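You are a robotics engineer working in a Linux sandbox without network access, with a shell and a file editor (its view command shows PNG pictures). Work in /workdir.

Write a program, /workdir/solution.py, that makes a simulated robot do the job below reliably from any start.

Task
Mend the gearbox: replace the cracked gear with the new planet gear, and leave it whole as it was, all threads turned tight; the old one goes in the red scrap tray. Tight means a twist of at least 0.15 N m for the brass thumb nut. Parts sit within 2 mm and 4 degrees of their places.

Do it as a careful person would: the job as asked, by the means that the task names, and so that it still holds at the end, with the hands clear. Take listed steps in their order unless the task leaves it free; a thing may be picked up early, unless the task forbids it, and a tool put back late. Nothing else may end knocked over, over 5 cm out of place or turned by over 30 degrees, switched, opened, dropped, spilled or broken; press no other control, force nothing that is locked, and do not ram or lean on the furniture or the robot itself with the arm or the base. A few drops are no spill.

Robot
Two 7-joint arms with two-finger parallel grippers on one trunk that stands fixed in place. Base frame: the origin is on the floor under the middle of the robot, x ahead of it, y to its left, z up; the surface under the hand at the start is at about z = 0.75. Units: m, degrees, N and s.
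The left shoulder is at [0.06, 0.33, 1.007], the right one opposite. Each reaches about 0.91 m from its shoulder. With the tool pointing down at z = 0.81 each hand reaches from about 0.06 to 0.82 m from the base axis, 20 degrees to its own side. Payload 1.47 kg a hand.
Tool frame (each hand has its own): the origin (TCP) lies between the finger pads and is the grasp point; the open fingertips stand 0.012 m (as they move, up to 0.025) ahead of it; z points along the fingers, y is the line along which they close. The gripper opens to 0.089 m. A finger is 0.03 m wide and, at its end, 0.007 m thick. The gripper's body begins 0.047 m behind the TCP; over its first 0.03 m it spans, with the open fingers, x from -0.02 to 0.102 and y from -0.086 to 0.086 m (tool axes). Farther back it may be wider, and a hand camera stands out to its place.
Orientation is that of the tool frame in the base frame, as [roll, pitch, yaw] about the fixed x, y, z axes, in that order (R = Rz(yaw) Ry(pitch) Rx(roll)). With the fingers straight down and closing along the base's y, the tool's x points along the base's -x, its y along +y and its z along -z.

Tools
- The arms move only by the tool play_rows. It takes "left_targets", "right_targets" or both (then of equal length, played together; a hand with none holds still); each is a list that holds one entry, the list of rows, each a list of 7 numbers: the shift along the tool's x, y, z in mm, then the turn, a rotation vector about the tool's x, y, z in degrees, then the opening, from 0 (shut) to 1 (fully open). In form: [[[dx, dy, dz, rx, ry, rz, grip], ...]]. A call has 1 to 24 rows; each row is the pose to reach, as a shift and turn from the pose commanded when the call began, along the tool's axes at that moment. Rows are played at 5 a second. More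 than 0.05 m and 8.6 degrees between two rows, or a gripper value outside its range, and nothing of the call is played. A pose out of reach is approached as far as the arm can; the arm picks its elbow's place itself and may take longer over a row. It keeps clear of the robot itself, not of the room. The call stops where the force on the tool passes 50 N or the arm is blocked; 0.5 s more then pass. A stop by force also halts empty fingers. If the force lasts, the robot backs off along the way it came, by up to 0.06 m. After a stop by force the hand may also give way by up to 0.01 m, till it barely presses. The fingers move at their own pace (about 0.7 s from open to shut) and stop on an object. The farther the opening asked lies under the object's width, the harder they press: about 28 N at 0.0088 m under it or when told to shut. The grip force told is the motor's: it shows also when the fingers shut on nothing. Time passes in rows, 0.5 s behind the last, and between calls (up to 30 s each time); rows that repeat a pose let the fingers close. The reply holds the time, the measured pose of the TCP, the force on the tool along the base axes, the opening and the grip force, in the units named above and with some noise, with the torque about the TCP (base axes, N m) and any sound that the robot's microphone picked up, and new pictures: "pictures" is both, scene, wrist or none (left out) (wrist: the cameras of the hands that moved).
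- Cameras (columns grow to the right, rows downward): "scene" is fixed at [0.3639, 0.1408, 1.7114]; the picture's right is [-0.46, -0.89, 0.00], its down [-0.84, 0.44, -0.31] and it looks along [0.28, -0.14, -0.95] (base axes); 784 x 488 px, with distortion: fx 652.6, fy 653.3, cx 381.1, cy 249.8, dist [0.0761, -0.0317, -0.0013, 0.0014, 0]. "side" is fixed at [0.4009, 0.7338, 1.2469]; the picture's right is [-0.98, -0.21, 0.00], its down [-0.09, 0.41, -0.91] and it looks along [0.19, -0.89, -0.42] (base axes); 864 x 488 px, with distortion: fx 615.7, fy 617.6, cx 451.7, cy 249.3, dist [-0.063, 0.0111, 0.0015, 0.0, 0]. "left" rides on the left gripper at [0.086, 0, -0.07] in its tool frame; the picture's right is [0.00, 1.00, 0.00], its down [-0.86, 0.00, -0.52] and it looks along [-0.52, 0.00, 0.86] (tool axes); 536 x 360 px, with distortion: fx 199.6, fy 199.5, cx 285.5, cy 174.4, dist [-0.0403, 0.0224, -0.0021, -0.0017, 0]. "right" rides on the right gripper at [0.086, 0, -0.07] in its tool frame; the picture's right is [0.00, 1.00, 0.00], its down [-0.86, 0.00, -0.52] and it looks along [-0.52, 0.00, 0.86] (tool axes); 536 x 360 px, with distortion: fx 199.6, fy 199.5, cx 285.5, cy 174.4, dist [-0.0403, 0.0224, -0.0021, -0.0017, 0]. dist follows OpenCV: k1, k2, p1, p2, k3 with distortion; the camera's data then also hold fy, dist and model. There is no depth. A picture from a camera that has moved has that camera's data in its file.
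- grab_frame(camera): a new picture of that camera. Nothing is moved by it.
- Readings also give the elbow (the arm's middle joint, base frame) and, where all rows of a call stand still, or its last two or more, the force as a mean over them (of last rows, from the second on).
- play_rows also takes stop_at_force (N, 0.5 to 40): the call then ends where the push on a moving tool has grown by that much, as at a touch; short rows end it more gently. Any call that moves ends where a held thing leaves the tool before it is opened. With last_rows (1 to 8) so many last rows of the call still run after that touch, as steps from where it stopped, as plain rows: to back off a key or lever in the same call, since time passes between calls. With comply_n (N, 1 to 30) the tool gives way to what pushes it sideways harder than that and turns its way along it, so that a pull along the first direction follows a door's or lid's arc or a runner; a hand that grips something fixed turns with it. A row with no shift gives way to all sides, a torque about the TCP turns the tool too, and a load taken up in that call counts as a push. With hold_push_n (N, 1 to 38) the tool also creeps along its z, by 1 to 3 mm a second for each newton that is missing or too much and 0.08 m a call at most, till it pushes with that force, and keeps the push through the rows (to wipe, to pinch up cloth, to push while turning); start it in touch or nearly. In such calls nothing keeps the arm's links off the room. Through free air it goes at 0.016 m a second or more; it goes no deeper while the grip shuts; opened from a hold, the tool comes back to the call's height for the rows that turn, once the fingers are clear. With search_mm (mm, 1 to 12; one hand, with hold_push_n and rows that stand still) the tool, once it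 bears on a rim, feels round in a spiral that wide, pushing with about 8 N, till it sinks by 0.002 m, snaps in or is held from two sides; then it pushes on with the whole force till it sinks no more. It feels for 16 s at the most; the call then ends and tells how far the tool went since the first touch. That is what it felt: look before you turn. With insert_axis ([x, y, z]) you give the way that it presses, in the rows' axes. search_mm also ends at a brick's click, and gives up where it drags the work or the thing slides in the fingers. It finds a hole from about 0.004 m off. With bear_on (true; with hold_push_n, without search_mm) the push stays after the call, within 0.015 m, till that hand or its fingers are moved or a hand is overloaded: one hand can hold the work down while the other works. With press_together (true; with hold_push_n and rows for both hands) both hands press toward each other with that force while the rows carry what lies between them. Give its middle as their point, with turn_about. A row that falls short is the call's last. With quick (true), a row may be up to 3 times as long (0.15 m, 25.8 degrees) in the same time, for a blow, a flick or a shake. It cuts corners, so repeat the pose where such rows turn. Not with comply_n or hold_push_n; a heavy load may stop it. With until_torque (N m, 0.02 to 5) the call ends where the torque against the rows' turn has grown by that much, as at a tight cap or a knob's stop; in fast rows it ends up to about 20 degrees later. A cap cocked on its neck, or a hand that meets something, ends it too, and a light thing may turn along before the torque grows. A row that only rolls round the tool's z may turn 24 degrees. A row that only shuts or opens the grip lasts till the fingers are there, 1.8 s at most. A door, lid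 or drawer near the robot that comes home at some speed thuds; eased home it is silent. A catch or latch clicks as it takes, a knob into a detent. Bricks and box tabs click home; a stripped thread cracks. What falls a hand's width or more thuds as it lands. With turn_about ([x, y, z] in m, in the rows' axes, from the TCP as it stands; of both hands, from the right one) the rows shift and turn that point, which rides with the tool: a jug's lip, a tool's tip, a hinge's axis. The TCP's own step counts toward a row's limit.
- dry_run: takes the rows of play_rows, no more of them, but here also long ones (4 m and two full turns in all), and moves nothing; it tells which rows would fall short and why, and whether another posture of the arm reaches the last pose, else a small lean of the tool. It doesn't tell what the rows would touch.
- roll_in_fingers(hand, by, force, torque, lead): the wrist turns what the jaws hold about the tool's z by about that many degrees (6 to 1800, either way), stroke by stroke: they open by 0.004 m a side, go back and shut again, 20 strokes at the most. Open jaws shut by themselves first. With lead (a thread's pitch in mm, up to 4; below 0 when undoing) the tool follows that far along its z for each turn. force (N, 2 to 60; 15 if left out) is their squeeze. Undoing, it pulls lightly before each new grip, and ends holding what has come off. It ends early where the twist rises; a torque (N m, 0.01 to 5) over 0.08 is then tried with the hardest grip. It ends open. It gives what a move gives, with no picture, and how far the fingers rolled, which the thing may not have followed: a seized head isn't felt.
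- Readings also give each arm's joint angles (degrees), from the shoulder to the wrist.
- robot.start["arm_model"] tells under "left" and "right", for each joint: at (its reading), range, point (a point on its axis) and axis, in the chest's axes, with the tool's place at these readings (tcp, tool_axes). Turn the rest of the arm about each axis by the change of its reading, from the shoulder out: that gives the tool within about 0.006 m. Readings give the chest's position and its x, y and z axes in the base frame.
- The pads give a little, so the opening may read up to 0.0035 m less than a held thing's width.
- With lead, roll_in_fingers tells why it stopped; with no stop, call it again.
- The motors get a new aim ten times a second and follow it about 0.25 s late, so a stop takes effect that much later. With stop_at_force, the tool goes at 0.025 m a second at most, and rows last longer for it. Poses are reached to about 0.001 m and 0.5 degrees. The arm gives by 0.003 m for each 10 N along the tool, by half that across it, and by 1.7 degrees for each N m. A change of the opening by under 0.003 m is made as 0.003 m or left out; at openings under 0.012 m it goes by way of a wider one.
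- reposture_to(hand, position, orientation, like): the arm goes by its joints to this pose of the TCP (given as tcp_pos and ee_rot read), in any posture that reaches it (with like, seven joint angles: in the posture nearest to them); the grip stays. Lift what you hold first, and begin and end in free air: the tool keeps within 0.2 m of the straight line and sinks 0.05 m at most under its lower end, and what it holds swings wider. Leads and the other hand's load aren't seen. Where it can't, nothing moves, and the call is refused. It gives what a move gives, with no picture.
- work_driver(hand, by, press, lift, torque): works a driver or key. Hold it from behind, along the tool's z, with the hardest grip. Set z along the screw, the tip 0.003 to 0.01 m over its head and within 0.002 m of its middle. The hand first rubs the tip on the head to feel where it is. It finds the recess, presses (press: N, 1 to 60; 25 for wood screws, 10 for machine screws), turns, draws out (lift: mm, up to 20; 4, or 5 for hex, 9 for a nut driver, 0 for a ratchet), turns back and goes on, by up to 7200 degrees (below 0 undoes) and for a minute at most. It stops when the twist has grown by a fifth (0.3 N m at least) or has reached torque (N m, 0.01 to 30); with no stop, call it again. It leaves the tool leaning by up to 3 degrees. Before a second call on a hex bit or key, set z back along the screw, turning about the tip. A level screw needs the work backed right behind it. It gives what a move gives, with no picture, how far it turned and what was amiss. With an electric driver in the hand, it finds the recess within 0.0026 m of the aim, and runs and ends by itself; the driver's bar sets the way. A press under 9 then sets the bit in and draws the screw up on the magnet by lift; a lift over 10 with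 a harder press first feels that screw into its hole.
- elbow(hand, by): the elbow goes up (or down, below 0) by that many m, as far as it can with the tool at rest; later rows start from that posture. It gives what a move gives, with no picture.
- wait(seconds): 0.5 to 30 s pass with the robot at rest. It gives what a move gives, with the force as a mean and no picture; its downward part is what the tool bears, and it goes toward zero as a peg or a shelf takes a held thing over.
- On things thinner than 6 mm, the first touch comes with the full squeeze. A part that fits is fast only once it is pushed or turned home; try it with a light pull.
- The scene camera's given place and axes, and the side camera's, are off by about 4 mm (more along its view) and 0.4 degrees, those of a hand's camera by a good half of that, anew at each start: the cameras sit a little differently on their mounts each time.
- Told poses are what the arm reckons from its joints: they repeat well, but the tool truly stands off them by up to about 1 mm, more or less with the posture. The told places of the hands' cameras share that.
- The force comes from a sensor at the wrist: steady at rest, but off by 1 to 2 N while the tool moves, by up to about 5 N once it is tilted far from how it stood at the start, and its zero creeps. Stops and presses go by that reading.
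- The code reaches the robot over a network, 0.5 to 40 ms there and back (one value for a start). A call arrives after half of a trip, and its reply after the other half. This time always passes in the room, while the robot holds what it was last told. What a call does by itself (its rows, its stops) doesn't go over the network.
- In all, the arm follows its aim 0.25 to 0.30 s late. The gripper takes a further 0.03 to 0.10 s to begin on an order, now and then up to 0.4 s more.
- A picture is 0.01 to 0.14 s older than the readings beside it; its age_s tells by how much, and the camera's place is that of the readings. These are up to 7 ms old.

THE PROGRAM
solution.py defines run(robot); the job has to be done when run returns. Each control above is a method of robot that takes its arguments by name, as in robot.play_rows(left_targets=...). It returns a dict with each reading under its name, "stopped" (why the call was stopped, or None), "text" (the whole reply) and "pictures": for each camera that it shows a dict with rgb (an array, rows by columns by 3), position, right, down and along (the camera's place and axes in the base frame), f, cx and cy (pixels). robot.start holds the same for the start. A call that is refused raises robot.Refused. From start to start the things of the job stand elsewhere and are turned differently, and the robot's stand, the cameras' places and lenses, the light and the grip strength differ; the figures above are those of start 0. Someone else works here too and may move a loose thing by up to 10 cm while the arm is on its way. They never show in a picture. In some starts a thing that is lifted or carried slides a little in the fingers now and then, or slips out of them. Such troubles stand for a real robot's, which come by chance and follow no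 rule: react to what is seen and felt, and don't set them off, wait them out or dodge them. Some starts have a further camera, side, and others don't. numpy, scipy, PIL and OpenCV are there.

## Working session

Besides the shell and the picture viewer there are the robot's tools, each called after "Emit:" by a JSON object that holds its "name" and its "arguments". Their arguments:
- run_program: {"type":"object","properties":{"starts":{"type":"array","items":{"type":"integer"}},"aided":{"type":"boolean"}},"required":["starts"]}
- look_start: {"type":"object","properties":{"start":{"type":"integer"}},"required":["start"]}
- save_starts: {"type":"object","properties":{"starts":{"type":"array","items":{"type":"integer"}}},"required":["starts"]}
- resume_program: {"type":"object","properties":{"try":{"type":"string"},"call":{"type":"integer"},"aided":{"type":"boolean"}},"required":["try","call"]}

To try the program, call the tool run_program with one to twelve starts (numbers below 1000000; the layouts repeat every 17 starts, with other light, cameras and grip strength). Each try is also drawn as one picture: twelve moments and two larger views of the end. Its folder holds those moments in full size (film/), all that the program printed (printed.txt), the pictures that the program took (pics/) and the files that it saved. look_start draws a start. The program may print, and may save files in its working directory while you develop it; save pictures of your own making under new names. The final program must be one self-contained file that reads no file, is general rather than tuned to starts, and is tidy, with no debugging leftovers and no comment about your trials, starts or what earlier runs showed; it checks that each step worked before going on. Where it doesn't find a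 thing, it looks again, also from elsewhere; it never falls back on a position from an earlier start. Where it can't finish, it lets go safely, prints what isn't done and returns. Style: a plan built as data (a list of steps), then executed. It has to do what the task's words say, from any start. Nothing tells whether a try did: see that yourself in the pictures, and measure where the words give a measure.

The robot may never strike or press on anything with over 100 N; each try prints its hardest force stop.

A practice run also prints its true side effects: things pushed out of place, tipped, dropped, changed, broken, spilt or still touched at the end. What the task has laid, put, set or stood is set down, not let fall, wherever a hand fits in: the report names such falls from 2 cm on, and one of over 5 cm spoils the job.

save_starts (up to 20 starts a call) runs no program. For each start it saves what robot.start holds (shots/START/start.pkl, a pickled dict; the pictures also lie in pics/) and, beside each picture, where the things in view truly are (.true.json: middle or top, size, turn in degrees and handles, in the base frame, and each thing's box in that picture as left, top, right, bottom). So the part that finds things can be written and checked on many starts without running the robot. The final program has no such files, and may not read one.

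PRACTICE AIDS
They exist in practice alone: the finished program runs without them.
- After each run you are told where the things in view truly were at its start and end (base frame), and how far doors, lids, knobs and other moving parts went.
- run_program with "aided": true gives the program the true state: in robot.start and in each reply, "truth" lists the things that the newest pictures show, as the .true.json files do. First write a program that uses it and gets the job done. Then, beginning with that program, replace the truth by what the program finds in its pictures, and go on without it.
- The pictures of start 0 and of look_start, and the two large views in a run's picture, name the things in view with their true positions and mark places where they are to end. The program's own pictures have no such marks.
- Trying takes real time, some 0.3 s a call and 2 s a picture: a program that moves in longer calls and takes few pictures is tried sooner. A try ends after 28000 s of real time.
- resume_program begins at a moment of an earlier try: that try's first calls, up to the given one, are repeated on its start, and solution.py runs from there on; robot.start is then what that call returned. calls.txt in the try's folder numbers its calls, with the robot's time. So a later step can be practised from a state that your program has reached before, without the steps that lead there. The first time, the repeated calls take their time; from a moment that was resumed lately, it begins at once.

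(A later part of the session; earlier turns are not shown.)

```bash
cd /workdir && cat src/55_stray.py src/56_retrieve.py
```

```text
# ---------------------------------------------------------------- finding a part that has fallen

def votes_for(paint, rgb, size):
    """How each pixel speaks for (up to 1) or against (down to -1) a part of that paint, with a radius of `size` pixels."""
    hue, saturation, value = cv2.split(cv2.cvtColor(rgb / 255, cv2.COLOR_RGB2HSV))
    if paint == PALE:
        tint = np.log(rgb.min(-1) + 10) / 2 - 1.8
    else:
        tint = saturation * (3 - 2 * abs(wrap(hue - paint[0])) / paint[1]).clip(0, 1) * (value > 0.06)
    ground = cv2.medianBlur((255 * tint.clip(0, 1)).astype(np.uint8), 2 * int(2.5 * size) + 1) / 255
    votes = (8 * ((tint - ground) / (0.7 - ground).clip(0.6 if paint == PALE else 0.2) - 0.25)).clip(-1, 1)
    if paint == PALE:
        return np.where(saturation < 0.3, votes, -1)
    if paint == BLUE:
        return votes
    glare = ((np.sort(rgb, -1)[..., 1] - 190) / 30).clip(0, 1) * (cv2.blur(rgb.min(-1), (int(5 * size),) * 2) < 170)
    halo = (6 * cv2.GaussianBlur(1.0 * (rgb.min(-1) > 235), (0, 0), 0.4 * size)).clip(0, 1)
    return glare + (1 - glare) * votes * (1 - halo)


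class Sight:
    """What one picture says about a part near `centre`, on a grid of cells square to the line of sight."""

    def __init__(self, view, centre, half, cell, part, bodies, fine=3):
        along = centre - view.place
        right = np.cross(view.axes[:, 1], along)
        self.axes = np.array([v / np.linalg.norm(v) for v in (right, np.cross(along, right), along)]).T
        self.eye, self.scale, self.size = view.place, np.linalg.norm(along) / cell, 2 * int(half / cell)
        ticks = ((np.arange(self.size * fine) + 0.5) / fine - self.size / 2) * cell
        points = centre + np.stack(np.meshgrid(ticks, ticks), -1) @ self.axes[:, :2].T
        rgb, seen = view.sample(points)

        def in_cells(image):
            image = cv2.resize((image * seen * view.clear(points)).astype(np.float32), (self.size,) * 2, interpolation=cv2.INTER_AREA)
            return np.pad(image[1:-1, 1:-1], 1).ravel()

        bore = part.bore / cell * fine
        darker = cv2.morphologyEx(cv2.GaussianBlur(brightness(rgb), (0, 0), 0.4 * bore), cv2.MORPH_BLACKHAT,
                                  cv2.getStructuringElement(cv2.MORPH_ELLIPSE, (2 * int(1.7 * bore) + 1,) * 2))
        self.spots = in_cells(np.tanh(2 * darker) - 0.4)
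        self.votes = in_cells(votes_for(part.paint, rgb, part.radius / cell * fine))
        self.depth = np.full(self.size ** 2, np.inf)
        for paint, body in bodies:
            cells, _, depth = self.cells(body)
            np.minimum.at(self.depth, cells, depth)
            if paint == part.paint:
                self.votes[cells] = self.votes[cells].clip(max=0)

    def cells(self, points):
        """The cell in which each point lies, whether no known body hides it, and its depth."""
        x, y, depth = np.moveaxis((points - self.eye) @ self.axes, -1, 0)
        column, row = ((v / depth * self.scale + self.size / 2).clip(0, self.size - 1).astype(int) for v in (x, y))
        cells = row * self.size + column
        return cells, depth < self.depth[cells] + 0.002, depth

    def blobs(self, points, radius):
        """How much the picture has a patch of the part's paint, of a radius in cells, at each point."""
        paint = self.votes.clip(0).reshape(self.size, self.size)
        cells, visible, _ = self.cells(points)
        return (cv2.GaussianBlur(paint, (0, 0), 0.5 * radius) - cv2.GaussianBlur(paint, (0, 0), 1.5 * radius)).ravel()[cells] * visible

    def outlines(self, clouds):
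        """For each cloud of points, the sum of the votes of the cells in which it would show."""
        cells, visible, _ = self.cells(clouds)
        covered = np.zeros((len(clouds), self.size ** 2), np.float32)
        np.put_along_axis(covered, cells * visible, 1, axis=1)
        return covered @ self.votes

    def bores(self, mouths):
        """For each pair of ends of a bore, how well a dark spot shows at the one that faces the camera."""
        cells, visible, depth = self.cells(mouths)
        facing = (depth[:, ::-1] - depth) / np.linalg.norm(mouths[0, 0] - mouths[0, 1])
        return (self.spots[cells] * visible * (2 * facing - 0.4).clip(0, 1)).sum(1)


def likely_places(shop, part, views, near):
    """Where, on the bench round `near` or on the gearbox, the pictures agree on a patch of the part's paint."""
    cell, ticks = 0.0025, np.arange(-0.25, 0.25, 0.004)
    points = shop.centre + np.stack(np.meshgrid(ticks, ticks, np.arange(0.008, 0.105, 0.008)), -1).reshape(-1, 3)
    on_gearbox = points[np.linalg.norm((points - shop.centre)[:, :2], axis=1) < PLATE_RADIUS + 0.7 * part.radius]
    on_bench = points[points[:, 2] < shop.centre[2] + part.radius + 0.006] + at(near - shop.centre, 0)
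    points, bodies = np.vstack([on_gearbox, on_bench]), shop.bodies(part, 0.0012)
    score = sum(Sight(view, at(near, shop.centre[2]), 0.3, cell, part, bodies, fine=1).blobs(points, part.radius / cell) for view in views)
    for _ in range(4):
        best = points[np.argmax(score)]
        score[np.linalg.norm(points - best, axis=1) < 1.5 * part.radius] = -np.inf
        yield best


import os
GRAV, PEN, BORE = [float(x) for x in os.environ.get('PAR', '10 3 0.4').split()]
def fit_pose(shop, part, views, guess):
    """The resting pose near `guess` that best fits the pictures: how well it does, the part's place, and its rotation."""
    bulk, cell, half = part.drums[0], 0.0009 + 0.04 * part.radius, 1.4 * part.radius + 0.015
    middle, size = UP * (bulk.low + bulk.high) / 2, 2 * int(half / cell)
    shape, mouths = surface(part.drums, cell) - middle, np.outer([0, part.height], UP) - middle
    bodies = shop.bodies(part, 0.75 * cell)
    sights = [Sight(view, guess, half, cell, part, bodies) for view in views]
    area = np.pi * (bulk.radius ** 2 - bulk.inner ** 2) / cell ** 2

    def voxels(points):
        return tuple(np.moveaxis(((points - guess) / cell + size / 2).clip(0, size - 1).astype(int), -1, 0))

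    solid = np.zeros((size,) * 3, bool)
    solid[voxels(np.vstack([points for _, points in bodies]))] = True
    solid = np.pad(solid[1:-1, 1:-1, 1:-1], 1)

    def merit(poses):
        """A pose is a place, a rotation vector, and a number for how much blur thickens the outline."""
        places, axes = poses[:, None, :3], Rotation.from_rotvec(poses[:, 3:6]).as_matrix().transpose(0, 2, 1)
        growth = 1 + cell * (0.7 * np.tanh(poses[:, 6:, None]) - 0.4) / [bulk.radius, bulk.radius, (bulk.high - bulk.low) / 2]
        clouds, thick = places + shape @ axes, places + (shape * growth) @ axes
        seen = np.mean([sight.outlines(thick) / area + BORE * sight.bores(places + mouths @ axes) for sight in sights], 0)
        low = clouds[..., 2].min(1)
        sunk, raised = (shop.centre[2] - 0.001 - low).clip(0), (low - guess[2] + part.height / 2) / part.radius
        return seen - 100 * sunk - GRAV * 0.0114 * raised - PEN * solid[voxels(clouds)].mean(1)

    random = np.random.default_rng(0)
    poses = np.hstack([np.tile(guess, (48, 1)), Rotation.from_quat(random.normal(size=(48, 4))).as_rotvec(), np.zeros((48, 1))])
    scores, steps = merit(poses), np.repeat([0.003 + 0.05 * part.radius, 0.45, 1.5], [3, 3, 1])
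    for count, spread in enumerate(np.geomspace(1, 0.05, 48)):
        kept = np.argsort(-scores)[:48 >> count // 12]
        tries = np.tile(poses[kept], (192 // len(kept), 1)) + spread * steps * random.normal(size=(192, 7))
        poses, scores = np.vstack([poses[kept], tries]), np.concatenate([scores[kept], merit(tries)])
        best = scores.reshape(-1, len(kept)).argmax(0) * len(kept) + np.arange(len(kept))
        poses, scores = poses[best], scores[best]
    pose = poses[np.argmax(scores)]
    rotation = Rotation.from_rotvec(pose[3:6])
    return scores.max(), pose[:3] - rotation.apply(middle), rotation


def survey(shop, point):
    """Pictures of a place from four sides."""
    arm, views = shop.use(shop.main), []
    arm.opening, point = 1.0, np.minimum(point, shop.centre + [0.1, 1, 1])
    for swing in sorted((30, 120, 210, 300), reverse=bool(arm.swing(arm.tip, arm.yaw) > 180)):
        yaw = arm.yaw_at(point, swing)
        arm.travel(at(point - 0.035 * unit(yaw), shop.ceiling + 0.01), yaw)
        views.append(arm.look())
    return views


def find_stray(shop, part):
    """Look for a fallen part, first where it was lost, and learn how it lies."""
    for near in [part.place, *(shop.centre + np.array([[-0.12, 0, 0], [0, 0.15, 0], [0.05, -0.15, 0], [-0.25, 0, 0]]))]:
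        views = survey(shop, near)
        for guess in likely_places(shop, part, views, near):
            score, place, rotation = fit_pose(shop, part, views, guess)
            middle = place + rotation.apply(UP * part.height / 2)
            if score > 0.35:
                if apart(middle, near) > 0.02:
                    views += survey(shop, middle)
                _, place, rotation = fit_pose(shop, part, views, middle)
                return part.lay(place, rotation)
    raise Halt(f"{part.name} is nowhere to be seen")

# ---------------------------------------------------------------- picking it up again

Pinch = namedtuple("Pinch", "cost arm tip yaw lean width")


def pinches(shop, arm, part):
    """All ways for the pads to meet a piece of a fallen part, priced by the hold and by how far they can right it."""
    shifts = np.array([(x, 0, depth) for x in (0, -5, 5, -9, 9, -12, 12) for depth in (-2, 1, 3, 5, 8, 12)]) / 1000
    for drum in part.handles():
        line = part.posed(drum.off * unit(drum.heading) + np.outer(np.linspace(drum.low, drum.high, 11), UP))
        for yaw in heading(part.axis) + np.arange(0, 360, 10):
            skew = abs(part.axis @ unit(yaw + 90))
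            for lean in np.arange(arm.leans[0], arm.leans[1] + 1, 10) if skew < 0.35 else []:
                axes, upright = pointing_down(yaw, lean).as_matrix(), lean + part.tipped(yaw)
                put = np.clip(upright, *arm.leans)
                x, _, z = np.moveaxis((line - line[5]) @ axes - shifts[:, None], -1, 0)
                hold = ((abs(x) < 0.0135) & (z < -0.001)).mean(1) * (drum.high - drum.low)
                corner = shifts[:, 2] * np.cos(np.radians(put)) + (0.015 + np.sign(put) * shifts[:, 0]) * abs(np.sin(np.radians(put)))
                cost = (0.1 / hold.clip(0.001) + 700 * abs(shifts[:, 0]) + 1500 * (corner - drum.radius).clip(0) + 40 * skew + 50 * drum.off
                        + 0.1 * (abs(lean) + abs(put)) + 0.8 * abs(upright - put) + 60 * (arm is not shop.main))
                tips = line[5] + shifts @ axes.T
                above = tips[:, 2] - 0.015 * abs(np.sin(np.radians(lean))) > shop.centre[2] + 0.001
                for k in np.flatnonzero(above & (hold > 0.003)):
                    yield Pinch(cost[k], arm, tips[k], yaw, lean, 2 * drum.radius + skew * (drum.high - drum.low))


def best_pinch(shop, part):
    """The best pinch for which the hand has room, with the width to which it opens; None if there is none."""
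    own, best = part.points(0.002), None
    obstacles, close = shop.obstacles(but=part), shop.obstacles(but=part, step=0.0015)
    close = close[np.linalg.norm(close - own.mean(0), axis=1) < part.radius + 0.03]
    for cost, arm, tip, yaw, lean, width in sorted((p for arm in shop.arms for p in pinches(shop, arm, part)), key=lambda p: p.cost):
        if best and cost > best.cost:
            break
        pose, tight = (tip, yaw, lean), (width + 0.004) / arm.STROKE
        if not arm.reaches(*pose) or hand_gaps(close[::16], *pose, tight).min(initial=1) < 0.0008:
            continue
        beside = own[(abs((own - tip) @ unit(yaw + 90)) > width / 2 + 0.003) | ((own - tip) @ pointing_down(yaw, lean).apply(-UP) > 0.045)]
        room = min(hand_gaps(close, *pose, tight).min(initial=0.012), 0.012)
        opening = tight + room / arm.STROKE
        if room > 0.0008 and hand_gaps(beside, *pose, opening).min(initial=1) > 0.0015:
            start = tip - 0.04 * pointing_down(yaw, lean).apply(UP)
            cost += 0.03 / room + max(shop.pose_cost(arm, point, yaw, lean, opening, obstacles, least=0.0005)
                                      for point in (tip, start, start + UP * 0.025, start + UP * 0.05))
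            if cost < (best.cost if best else np.inf):
                best = Pinch(cost, arm, tip, yaw, lean, opening * arm.STROKE)
    return best


def take_stray(shop, part, pinch):
    """Go in along the fingers, shut them, and draw the part out: upward from the gearbox, backward from the bench."""
    _, arm, tip, yaw, lean, width = pinch
    back = pointing_down(yaw, lean).apply(-UP)
    shop.use(arm).opening = width / arm.STROKE
    arm.travel(at(tip + 0.04 * back, shop.ceiling + 0.02), yaw, lean)
    arm.lower(tip + 0.04 * back, yaw, lean)
    arm.move(tip + 0.008 * back, yaw, lean, step=0.01, stop_at_force=4)
    if arm.touch(tip, yaw, lean, force=3):
        arm.move(arm.tip + 0.001 * back, yaw, lean)
    arm.seize(part, 0.004, width - 0.001)
    if arm.move(arm.tip + 0.04 * (UP if tip[2] > shop.centre[2] + PLATE_TOP else back), yaw, lean, step=0.005, stop_at_force=12):
        arm.release()
        raise Again(f"{part.name} sticks")


def retrieve(shop, part):
    """See to a fallen part till it stands upright on the bench or is where it belongs; one out of reach stays astray."""
    for _ in range(6):
        find_stray(shop, part)
        in_tray = shop.tray.place is not None and shop.tray.inside(part.points().mean(0))
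        if part.axis[2] > 0.94 and part.seat is not None and np.linalg.norm(part.place - part.seat) < 0.0035:
            return part.stand(part.seat, fitted=True)
        if in_tray and part is shop.old_gear:
            return part.stand(part.place)
        if part.axis[2] > 0.94 and part.place[2] < shop.centre[2] + 0.0035 and not in_tray and shop.any_grip(part):
            return part.stand(at(part.place, shop.centre[2]))
        pinch = best_pinch(shop, part)
        if pinch is None:
            return None
        take_stray(shop, part, pinch)
        shop.put_aside(pinch.arm)
    raise Halt(f"{part.name} does not stay upright")
```

```bash
cd /workdir && cat src/60_steps.py src/70_plan.py
```

```text
# ---------------------------------------------------------------- the steps of the job

def tuck_elbows(shop):
    for arm in shop.arms:
        arm.tuck_elbow()


def find_gearbox(shop):
    """Pick out the blue cover, and choose the arm that is to work on the gearbox."""
    def pictures():
        shop.use(None)
        yield shop.fixed_view()
        for arm in shop.arms:
            yield arm.look()
        for arm in shop.arms:
            point = np.array([0.55, 0.1 * arm.side, BENCH_Z + 0.3])
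            shop.use(arm).travel(point, arm.yaw_at(point, 30))
            yield arm.look()

    for view in pictures():
        for place in shop.cover.hints(view, np.array([0.55, 0, BENCH_Z + COVER_TOP - COVER_HEIGHT]), 0.35):
            shop.centre = at(place, BENCH_Z)
            for arm in shop.arms:
                far_side = at(place + 0.025 * unit(heading(place - arm.shoulder)), shop.ceiling)
                if arm.reaches(far_side, arm.yaw_at(place, 30)):
                    shop.main, arm.leans = arm, (-55, 25)
                    return
    raise Halt("no gearbox is to be seen within reach")


def measure_gearbox(shop):
    """See the nuts from three sides and touch one: that gives the studs' places and the camera's true mount."""
    arm, sightings, ears = shop.use(shop.main), [], 0
    arm.opening, arm.mount, top = 0.6, np.zeros(6), None
    for swing in (30, 150, 270):
        yaw = arm.yaw_at(shop.centre, swing)
        arm.travel(at(shop.centre + 0.02 * unit(yaw), shop.ceiling), yaw)
        view = arm.look()
        for place in shop.cover.hints(view, shop.centre + UP * (COVER_TOP - COVER_HEIGHT), 0.03, 0.001)[:1]:
            top = at(place, shop.centre[2] + NUT_TOP)
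            brass = Nut.colour(view.around(top, np.linspace(0.024, 0.036, 5))[0]).mean(1)
            shop.turn += wrap(ripple(brass, 3)[0] - shop.turn, 120)
            holes = [find_hole(view, stud, NUT_HOLE, 0.007, Nut.colour, rim=3.0) for stud in studs_of(top, shop.turn)]
            sightings += [(view, k, view.project(hole)) for k, hole in enumerate(holes) if hole is not None]
            ears += painted(view.around(at(top, shop.centre[2] + RING_TOP), [0.069, 0.071])[0], GREEN).mean(1)
            shop.centre = at(top, shop.centre[2])
    if len(sightings) < 7:
        raise Again("the nuts did not show clearly")
    _, top, shop.turn, _ = calibrate(sightings, top, shop.turn, 0.005)

    nut = min(studs_of(top, shop.turn), key=lambda stud: apart(stud, arm.shoulder))
    yaw = arm.yaw_at(nut, 30)
    arm.opening = 0.0
    arm.travel(at(nut, shop.ceiling), yaw)
    arm.lower(nut + UP * 0.008, yaw)
    if not arm.touch(nut - UP * 0.008, yaw):
        raise Again("the nut was not where it seemed")
    top = at(top, arm.lowest)
    arm.rise(shop.ceiling)

    arm.mount, top, shop.turn, miss = calibrate(sightings, top, shop.turn, 0.0003)
    if miss > 2.5:
        raise Again("the pictures of the nuts do not agree")
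    shop.centre, shop.ears = top - UP * NUT_TOP, ripple(ears, 2)[0]
    for number, nut in enumerate(shop.nuts):
        nut.seat = shop.stud(number, STUD_TOP)
        nut.stand(shop.stud(number, COVER_TOP), fitted=True)
    shop.cover.seat, shop.cover.turn = shop.centre + UP * PIN_TOP, shop.turn
    shop.cover.stand(shop.cover.seat, fitted=True)


def take_stock(shop):
    """Map the bench, find the tray and the new gear, and keep a place free for the cover."""
    views, wanted = [], (shop.tray, shop.new_gear)
    for view in shop.overviews(shop.main):
        views.append(view)
        shop.map_bench(views)
        for part in wanted:
            seen = [(apart(hint, view.place), hint) for view in views for hint in shop.hints(part, view)[:1]]
            part.place = min(seen, key=lambda s: s[0], default=(0, None))[1]
        if len(views) > 3 and all(part.place is not None for part in wanted):
            for place, radius in [(part.place, part.radius) for part in wanted] + [(shop.centre, 0.075)]:
                shop.clutter = shop.clutter[np.linalg.norm((shop.clutter - place)[:, :2], axis=1) > radius + 0.025]
            spot = shop.free_spot(shop.cover, shop.centre + [-0.03, 0, 0], lambda spot: shop.easy(shop.main, shop.cover, spot))
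            if spot is not None:
                shop.kept[shop.cover] = spot
                return
    raise Halt("the scrap tray, the new gear or room for the cover is not to be seen")


def stroke_ends(arm, stud):
    """The least and the greatest yaw that the wrist allows over a stud."""
    return sorted(arm.yaw_at(stud, swing) for swing in (24, 336))


def on_thread(arm):
    """Pull lightly at the nut in the hand: one that is on its thread does not come along."""
    before = arm.tip[2]
    arm.play([[0, 0, -3, 0, 0, 0]])
    arm.held.fitted = arm.tip[2] - before < 0.0015
    if arm.held.fitted:
        arm.play([[0, 0, 3, 0, 0, 0]])
    return arm.held.fitted


def grip_nut(shop, nut, yaw):
    """Take a nut that is on its stud, with the wrist rolled to `yaw`; if it is in the hand, it is let go first."""
    arm, tip = shop.use(shop.main), nut.place + UP * nut.clearance
    if arm.held:
        arm.held = None
        arm.grip(nut.opening)
        arm.spin(yaw - arm.yaw)
        arm.move(tip, yaw, 0)
    else:
        arm.opening = nut.opening
        arm.travel(at(tip, shop.ceiling), yaw)
        arm.lower(tip, yaw)
    arm.seize(nut)


def turn_nut(shop, nut, yaw, **stops):
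    """Turn the nut in the hand till the hand stands at `yaw`, following the thread."""
    arm = shop.main
    before = arm.yaw
    stopped = arm.spin(yaw - before, rise=THREAD_PITCH * (yaw - before) / 360, **stops)
    height = nut.place[2] + THREAD_PITCH * (arm.yaw - before) / 360
    nut.place = at(nut.place, np.clip(height, shop.centre[2] + COVER_TOP, shop.centre[2] + STUD_TOP))
    return stopped


def take_off_nut(shop, number):
    arm, nut = shop.main, shop.nuts[number]
    first, last = stroke_ends(arm, nut.seat)
    for _ in range(12):
        if not nut.fitted:
            return
        grip_nut(shop, nut, first)
        turn_nut(shop, nut, last)
        if not on_thread(arm):
            shop.put_aside(arm)
    raise Halt(f"{nut.name} does not come off")


def lift_out(shop, part, tip, yaw):
    """Take a part that sits on the pins, and draw it straight up."""
    arm = shop.use(shop.main)
    arm.opening = 0.28
    arm.travel(at(tip, shop.ceiling), yaw)
    arm.lower(tip, yaw)
    arm.seize(part)
    part.fitted = False
    if arm.move(at(tip, shop.passing_height(arm)), yaw, 0, step=0.005, stop_at_force=12):
        part.astray = True
        arm.release()
        raise Again(f"{part.name} sticks")


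def handy_yaw(arm, point, yaws):
    """Of several yaws, the one that needs the least roll from the wrist's rest."""
    return min((yaw for yaw in yaws if 12 <= arm.swing(point, yaw) <= 348), key=lambda yaw: arm.swing(point, yaw))


def take_off_cover(shop):
    arm, cover = shop.main, shop.cover
    if cover.fitted:
        yaw = handy_yaw(arm, shop.centre, shop.turn + np.array([0, 120, 240]))
        lift_out(shop, cover, cover.place + cover.grip_circle * unit(yaw) + UP * 0.0015, yaw)
        shop.put_aside(arm)


def look_into_gearbox(shop):
    """A picture from straight above the gearbox."""
    arm = shop.use(shop.main)
    yaw = arm.yaw_at(shop.centre, 30)
    arm.opening = 0.6
    arm.travel(at(shop.centre + 0.06 * unit(yaw), shop.ceiling), yaw)
    return arm.look()


def find_cracked_gear(shop):
    """The cracked gear is the one planet that has not the colour of the new one; the others show how the teeth mesh."""
    view, old, new = look_into_gearbox(shop), shop.old_gear, shop.new_gear
    seats = [shop.stud(k, PLATE_TOP) for k in range(3)]
    orange = [painted(view.around(seat + UP * TEETH_HEIGHT, [0.012, 0.014])[0], ORANGE).mean() for seat in seats]
    gap, *sound = np.argsort(orange)
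    if not orange[gap] < 0.25 < orange[sound[0]]:
        raise Again("it is not clear which gear is the cracked one")
    shop.gap, old.seat, new.seat = int(gap), seats[gap], seats[gap]
    old.stand(old.seat, fitted=True)
    one, other = (new.teeth(view, seats[k]) - shop.turn - 120 * k for k in sound)
    new.mesh = one + wrap(other - one, new.PITCH) / 2


def gear_yaw(shop, gear):
    """The yaw with which a gear goes on or off its pin; the gear learns how it must sit in the fingers for that."""
    arm, seat, outward = shop.main, gear.seat, shop.turn + 120 * shop.gap
    yaw = handy_yaw(arm, seat, [outward, outward + 180])
    gear.set_back, gear.swing = abs(gear.set_back) * (1 if yaw == outward else -1), arm.swing(seat, yaw)
    return yaw


def in_tray(shop):
    """Look whether the cracked gear lies in the tray."""
    return shop.tray.holds(shop.locate(shop.tray), shop.old_gear)


def scrap_cracked_gear(shop):
    arm, gear, tray = shop.main, shop.old_gear, shop.tray
    if in_tray(shop) and not gear.fitted:
        return
    if gear.fitted:
        yaw = gear_yaw(shop, gear)
        lift_out(shop, gear, gear.place - gear.set_back * unit(yaw) + UP * (TEETH_HEIGHT + 0.003), yaw)
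        if shop.best_grip(arm, tray, 0) is None:
            shop.put_aside(arm, shop.arms)
    if not arm.held:
        gear.swing = 35.0
        shop.locate(gear)
        grips = (shop.best_grip(arm, gear, lean) for lean in LEANS for arm in shop.arms if shop.best_grip(arm, tray, lean))
        grip = next(filter(None, grips), None)
        if grip is None:
            shop.fetch(gear)
            shop.put_aside(shop.main, shop.arms)
            raise Again("no hand reached both the cracked gear and the tray")
        shop.take(gear, grip)
        arm = grip.arm
    _, _, tip, yaw, lean = shop.best_grip(arm, tray, round(arm.lean / 5) * 5)
    arm.travel(at(tip, shop.passing_height(arm)), yaw, lean)
    found = tray.measure(arm.glance(), tray.place, 0.02)
    if found is None:
        raise Again("the tray is not where it was")
    tray.place, tray.turn = found
    shop.set_down(arm, tray.place + UP * TRAY_FLOOR)
    if not in_tray(shop):
        raise Again("the cracked gear is not to be seen in the tray")


def present(shop, place, yaw):
    """Bring the part in the main hand over a place, just above the studs, and see how it lies in the fingers."""
    arm, part = shop.main, shop.main.held
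    arm.travel(at(arm.tip_for(place, yaw), shop.passing_height(arm)), yaw)
    found = part.measure_held(arm.glance(), *arm.grasp())
    if found is None:
        part.astray = True
        raise Again(f"{part.name} does not lie right in the fingers")
    arm.note_grasp(*found)


def feel_for_hole(arm, radius):
    arm.play([np.zeros(6)] * 4, hold_push_n=4, search_mm=radius)


def fit_new_gear(shop):
    arm, gear, seat = shop.main, shop.new_gear, shop.new_gear.seat
    if gear.fitted:
        return
    yaw = gear_yaw(shop, gear)
    shop.fetch(gear)
    present(shop, seat, yaw)
    yaw += wrap(gear.mesh - arm.lag, gear.PITCH)
    aim = arm.tip_for(seat, yaw)
    arm.move(at(aim, arm.tip[2]), yaw, 0)
    arm.lower(aim + UP * (PIN_TOP - PLATE_TOP + 0.004), yaw)
    arm.touch(aim - UP * 0.003, yaw)
    if arm.tip[2] - aim[2] > TEETH_HEIGHT + 0.004:
        feel_for_hole(arm, 2)
        arm.touch(at(arm.tip, aim[2] - 0.003), yaw)
    for nudge in (3, -3, 6, -6, 9, -9):
        if arm.tip[2] - aim[2] > 0.002:
            arm.move(arm.tip + UP * 0.002)
            arm.move(arm.tip_for(at(seat, arm.grasp()[0][2]), yaw + nudge), yaw + nudge, 0)
            arm.touch(at(arm.tip, aim[2] - 0.003), yaw + nudge)
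    if arm.tip[2] - aim[2] > 0.002:
        raise Again("the new gear does not go down on its pin")
    arm.release()
    gear.place, gear.fitted = seat, arm.touch(arm.tip - UP * 0.006, arm.yaw) and arm.lowest < seat[2] + TEETH_HEIGHT + 0.002
    gear.astray = not gear.fitted
    arm.rise(shop.ceiling)
    if gear.astray:
        raise Again("the new gear does not sit on the plate")


def fit_cover(shop):
    arm, cover, seat = shop.main, shop.cover, shop.cover.seat
    if cover.fitted:
        return
    yaw = handy_yaw(arm, seat, shop.turn + np.array([0, 120, 240]))
    cover.swing = arm.swing(seat, yaw)
    shop.fetch(cover)
    present(shop, seat, yaw)
    yaw += wrap(shop.turn - yaw - arm.lag, 120)
    lean = arm.upright if abs(arm.upright) > 1.5 else 0
    aim = arm.tip_for(seat, yaw, lean)
    arm.move(at(aim, arm.tip[2] - 0.001), yaw, lean)
    arm.touch(aim - UP * 0.003, yaw, lean)
    if arm.tip[2] - aim[2] > 0.002:
        feel_for_hole(arm, 3)
        arm.touch(at(arm.tip, aim[2] - 0.003), yaw, lean)
    if arm.tip[2] - aim[2] > 0.002:
        raise Again("the cover does not go down on the studs")
    arm.release()
    arm.rise(shop.centre[2] + STUD_TOP + 0.015)
    top = shop.centre + UP * COVER_TOP
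    arm.opening = 0.0
    arm.move(at(top, arm.tip[2]), yaw, 0)
    cover.fitted = arm.touch(top - UP * 0.005, yaw, force=4) and arm.lowest < top[2] + 0.002
    cover.place, cover.turn, cover.astray = seat, shop.turn, not cover.fitted
    arm.rise(shop.ceiling)
    if cover.astray:
        raise Again("the cover does not sit on the pins")


def start_nut(shop, nut, stud):
    """Set the nut in the hand on its stud and turn it till it has caught the thread."""
    arm = shop.main
    last, first = stroke_ends(arm, stud)
    for searching in (False, True, True):
        present(shop, stud, first)
        aim = arm.tip_for(stud, first)
        arm.move(aim + UP * 0.003, first, 0)
        if arm.touch(aim - UP * 0.005, first, force=2):
            if searching:
                feel_for_hole(arm, 3)
            arm.play([[0, 0, 1, 0, 0, 0]])
            nut.place = stud
            turn_nut(shop, nut, last, until_torque=0.1)
            if on_thread(arm):
                return
    raise Again(f"{nut.name} did not catch its thread")


def twist_home(arm):
    """Tighten in small steps. Returns the greatest twist felt, which stays small if the nut is not yet down."""
    most = 0.0
    for count in range(16):
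        arm.spin(-4, step=2)
        twist = arm.read("torque")[2]
        if twist > TWIST or (most > 0.17 and twist < most - 0.02) or (count > 9 and most < 0.05):
            return max(most, twist)
        most = max(most, twist)
    return most


def screw_on_nut(shop, number):
    arm, nut = shop.main, shop.nuts[number]
    last, first = stroke_ends(arm, nut.seat)
    if nut.fitted:
        grip_nut(shop, nut, first)
        turn_nut(shop, nut, last, until_torque=0.1)
        on_thread(arm)
    else:
        nut.swing = arm.swing(nut.seat, first)
        shop.fetch(nut)
    if not nut.fitted:
        start_nut(shop, nut, nut.seat)
    for _ in range(12):
        grip_nut(shop, nut, first)
        if turn_nut(shop, nut, last, until_torque=0.1):
            if arm.yaw - last < 70:
                grip_nut(shop, nut, first)
            if twist_home(arm) > 0.165:
                break
    else:
        raise Halt(f"{nut.name} does not get tight")
    if nut.place[2] > shop.centre[2] + COVER_TOP + 0.0015:
        take_off_nut(shop, number)
        raise Again(f"{nut.name} jammed before it was down")
    arm.held = None
    arm.grip(nut.opening)
    arm.rise(shop.ceiling)


def look_over(shop):
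    """Check that every nut shows where it belongs, and that the cracked gear is still in the tray."""
    scrap_cracked_gear(shop)
    view = look_into_gearbox(shop)
    for number, nut in enumerate(shop.nuts):
        if nut.measure(view, shop.stud(number, COVER_TOP), 0.003) is None:
            raise Again(f"{nut.name} does not show in its place")


def stand_back(shop):
    shop.use(None)

# ---------------------------------------------------------------- the plan

def make_plan(swapped=False):
    """The job as a list of steps: what each does, the function that does it, and that function's arguments.

    With `swapped`, the new gear is in already, and the gearbox is only opened and closed once more.
    """
    prepare = [
        ("tuck the elbows in", tuck_elbows),
        ("find the gearbox", find_gearbox),
        ("measure the gearbox", measure_gearbox),
        ("find the tray, the new gear and room to work", take_stock),
    ]
    open_up = [
        *[(f"take off nut {k + 1}", take_off_nut, k) for k in range(3)],
        ("take off the cover", take_off_cover),
    ]
    swap = [
        ("find the cracked gear", find_cracked_gear),
        ("put the cracked gear in the tray", scrap_cracked_gear),
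        ("fit the new gear", fit_new_gear),
    ]
    close_up = [
        ("put the cover back", fit_cover),
        *[(f"screw on nut {k + 1} and tighten it", screw_on_nut, k) for k in range(3)],
        ("look the work over", look_over),
        ("stand back", stand_back),
    ]
    return open_up + close_up if swapped else prepare + open_up + swap + close_up


def clear_hands(shop):
    """Bring both hands up out of the work, empty: what they hold is put down on the bench."""
    for arm in shop.arms:
        if arm.held and arm.held.fitted:
            arm.release()
        if shop.centre is not None and arm.tip[2] < shop.ceiling - 0.003:
            arm.rise(shop.ceiling, stop_at_force=15)
        if arm.held:
            shop.put_aside(arm)


def attempt(shop, step, arguments):
    """Do one step with empty hands and nothing lying astray, and try afresh after a mishap."""
    for _ in range(8):
        try:
            clear_hands(shop)
            for part in shop.parts:
                if part.astray:
                    retrieve(shop, part)
            return step(shop, *arguments)
        except Again as mishap:
            reason = mishap
            print(f"trying again: {mishap}")
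    raise Halt(reason)


def give_up(shop):
    """Let go of everything, on the bench or else on whatever is below, and stand back."""
    troubles = (Again, Halt, shop.robot.Refused)
    with suppress(*troubles):
        clear_hands(shop)
    for arm in shop.arms:
        with suppress(*troubles):
            if arm.held:
                arm.move(at(arm.tip, BENCH_Z), step=0.005, stop_at_force=3)
                arm.release()
        with suppress(*troubles):
            arm.park()


def run(robot):
    shop, plan, reopened = Workshop(robot), make_plan(), 0
    while plan:
        _, step, *arguments = plan[0]
        try:
            attempt(shop, step, arguments)
            plan.pop(0)
        except (Halt, robot.Refused) as reason:
            if isinstance(reason, Trapped) and reopened < 2:
                print(f"opening the gearbox again: {reason}")
                plan, reopened = make_plan(swapped=True), reopened + 1
            else:
                give_up(shop)
                print(f"stopped: {reason}; not done: {', '.join(name for name, *_ in plan)}")
                return
    print("the gearbox is mended")
```

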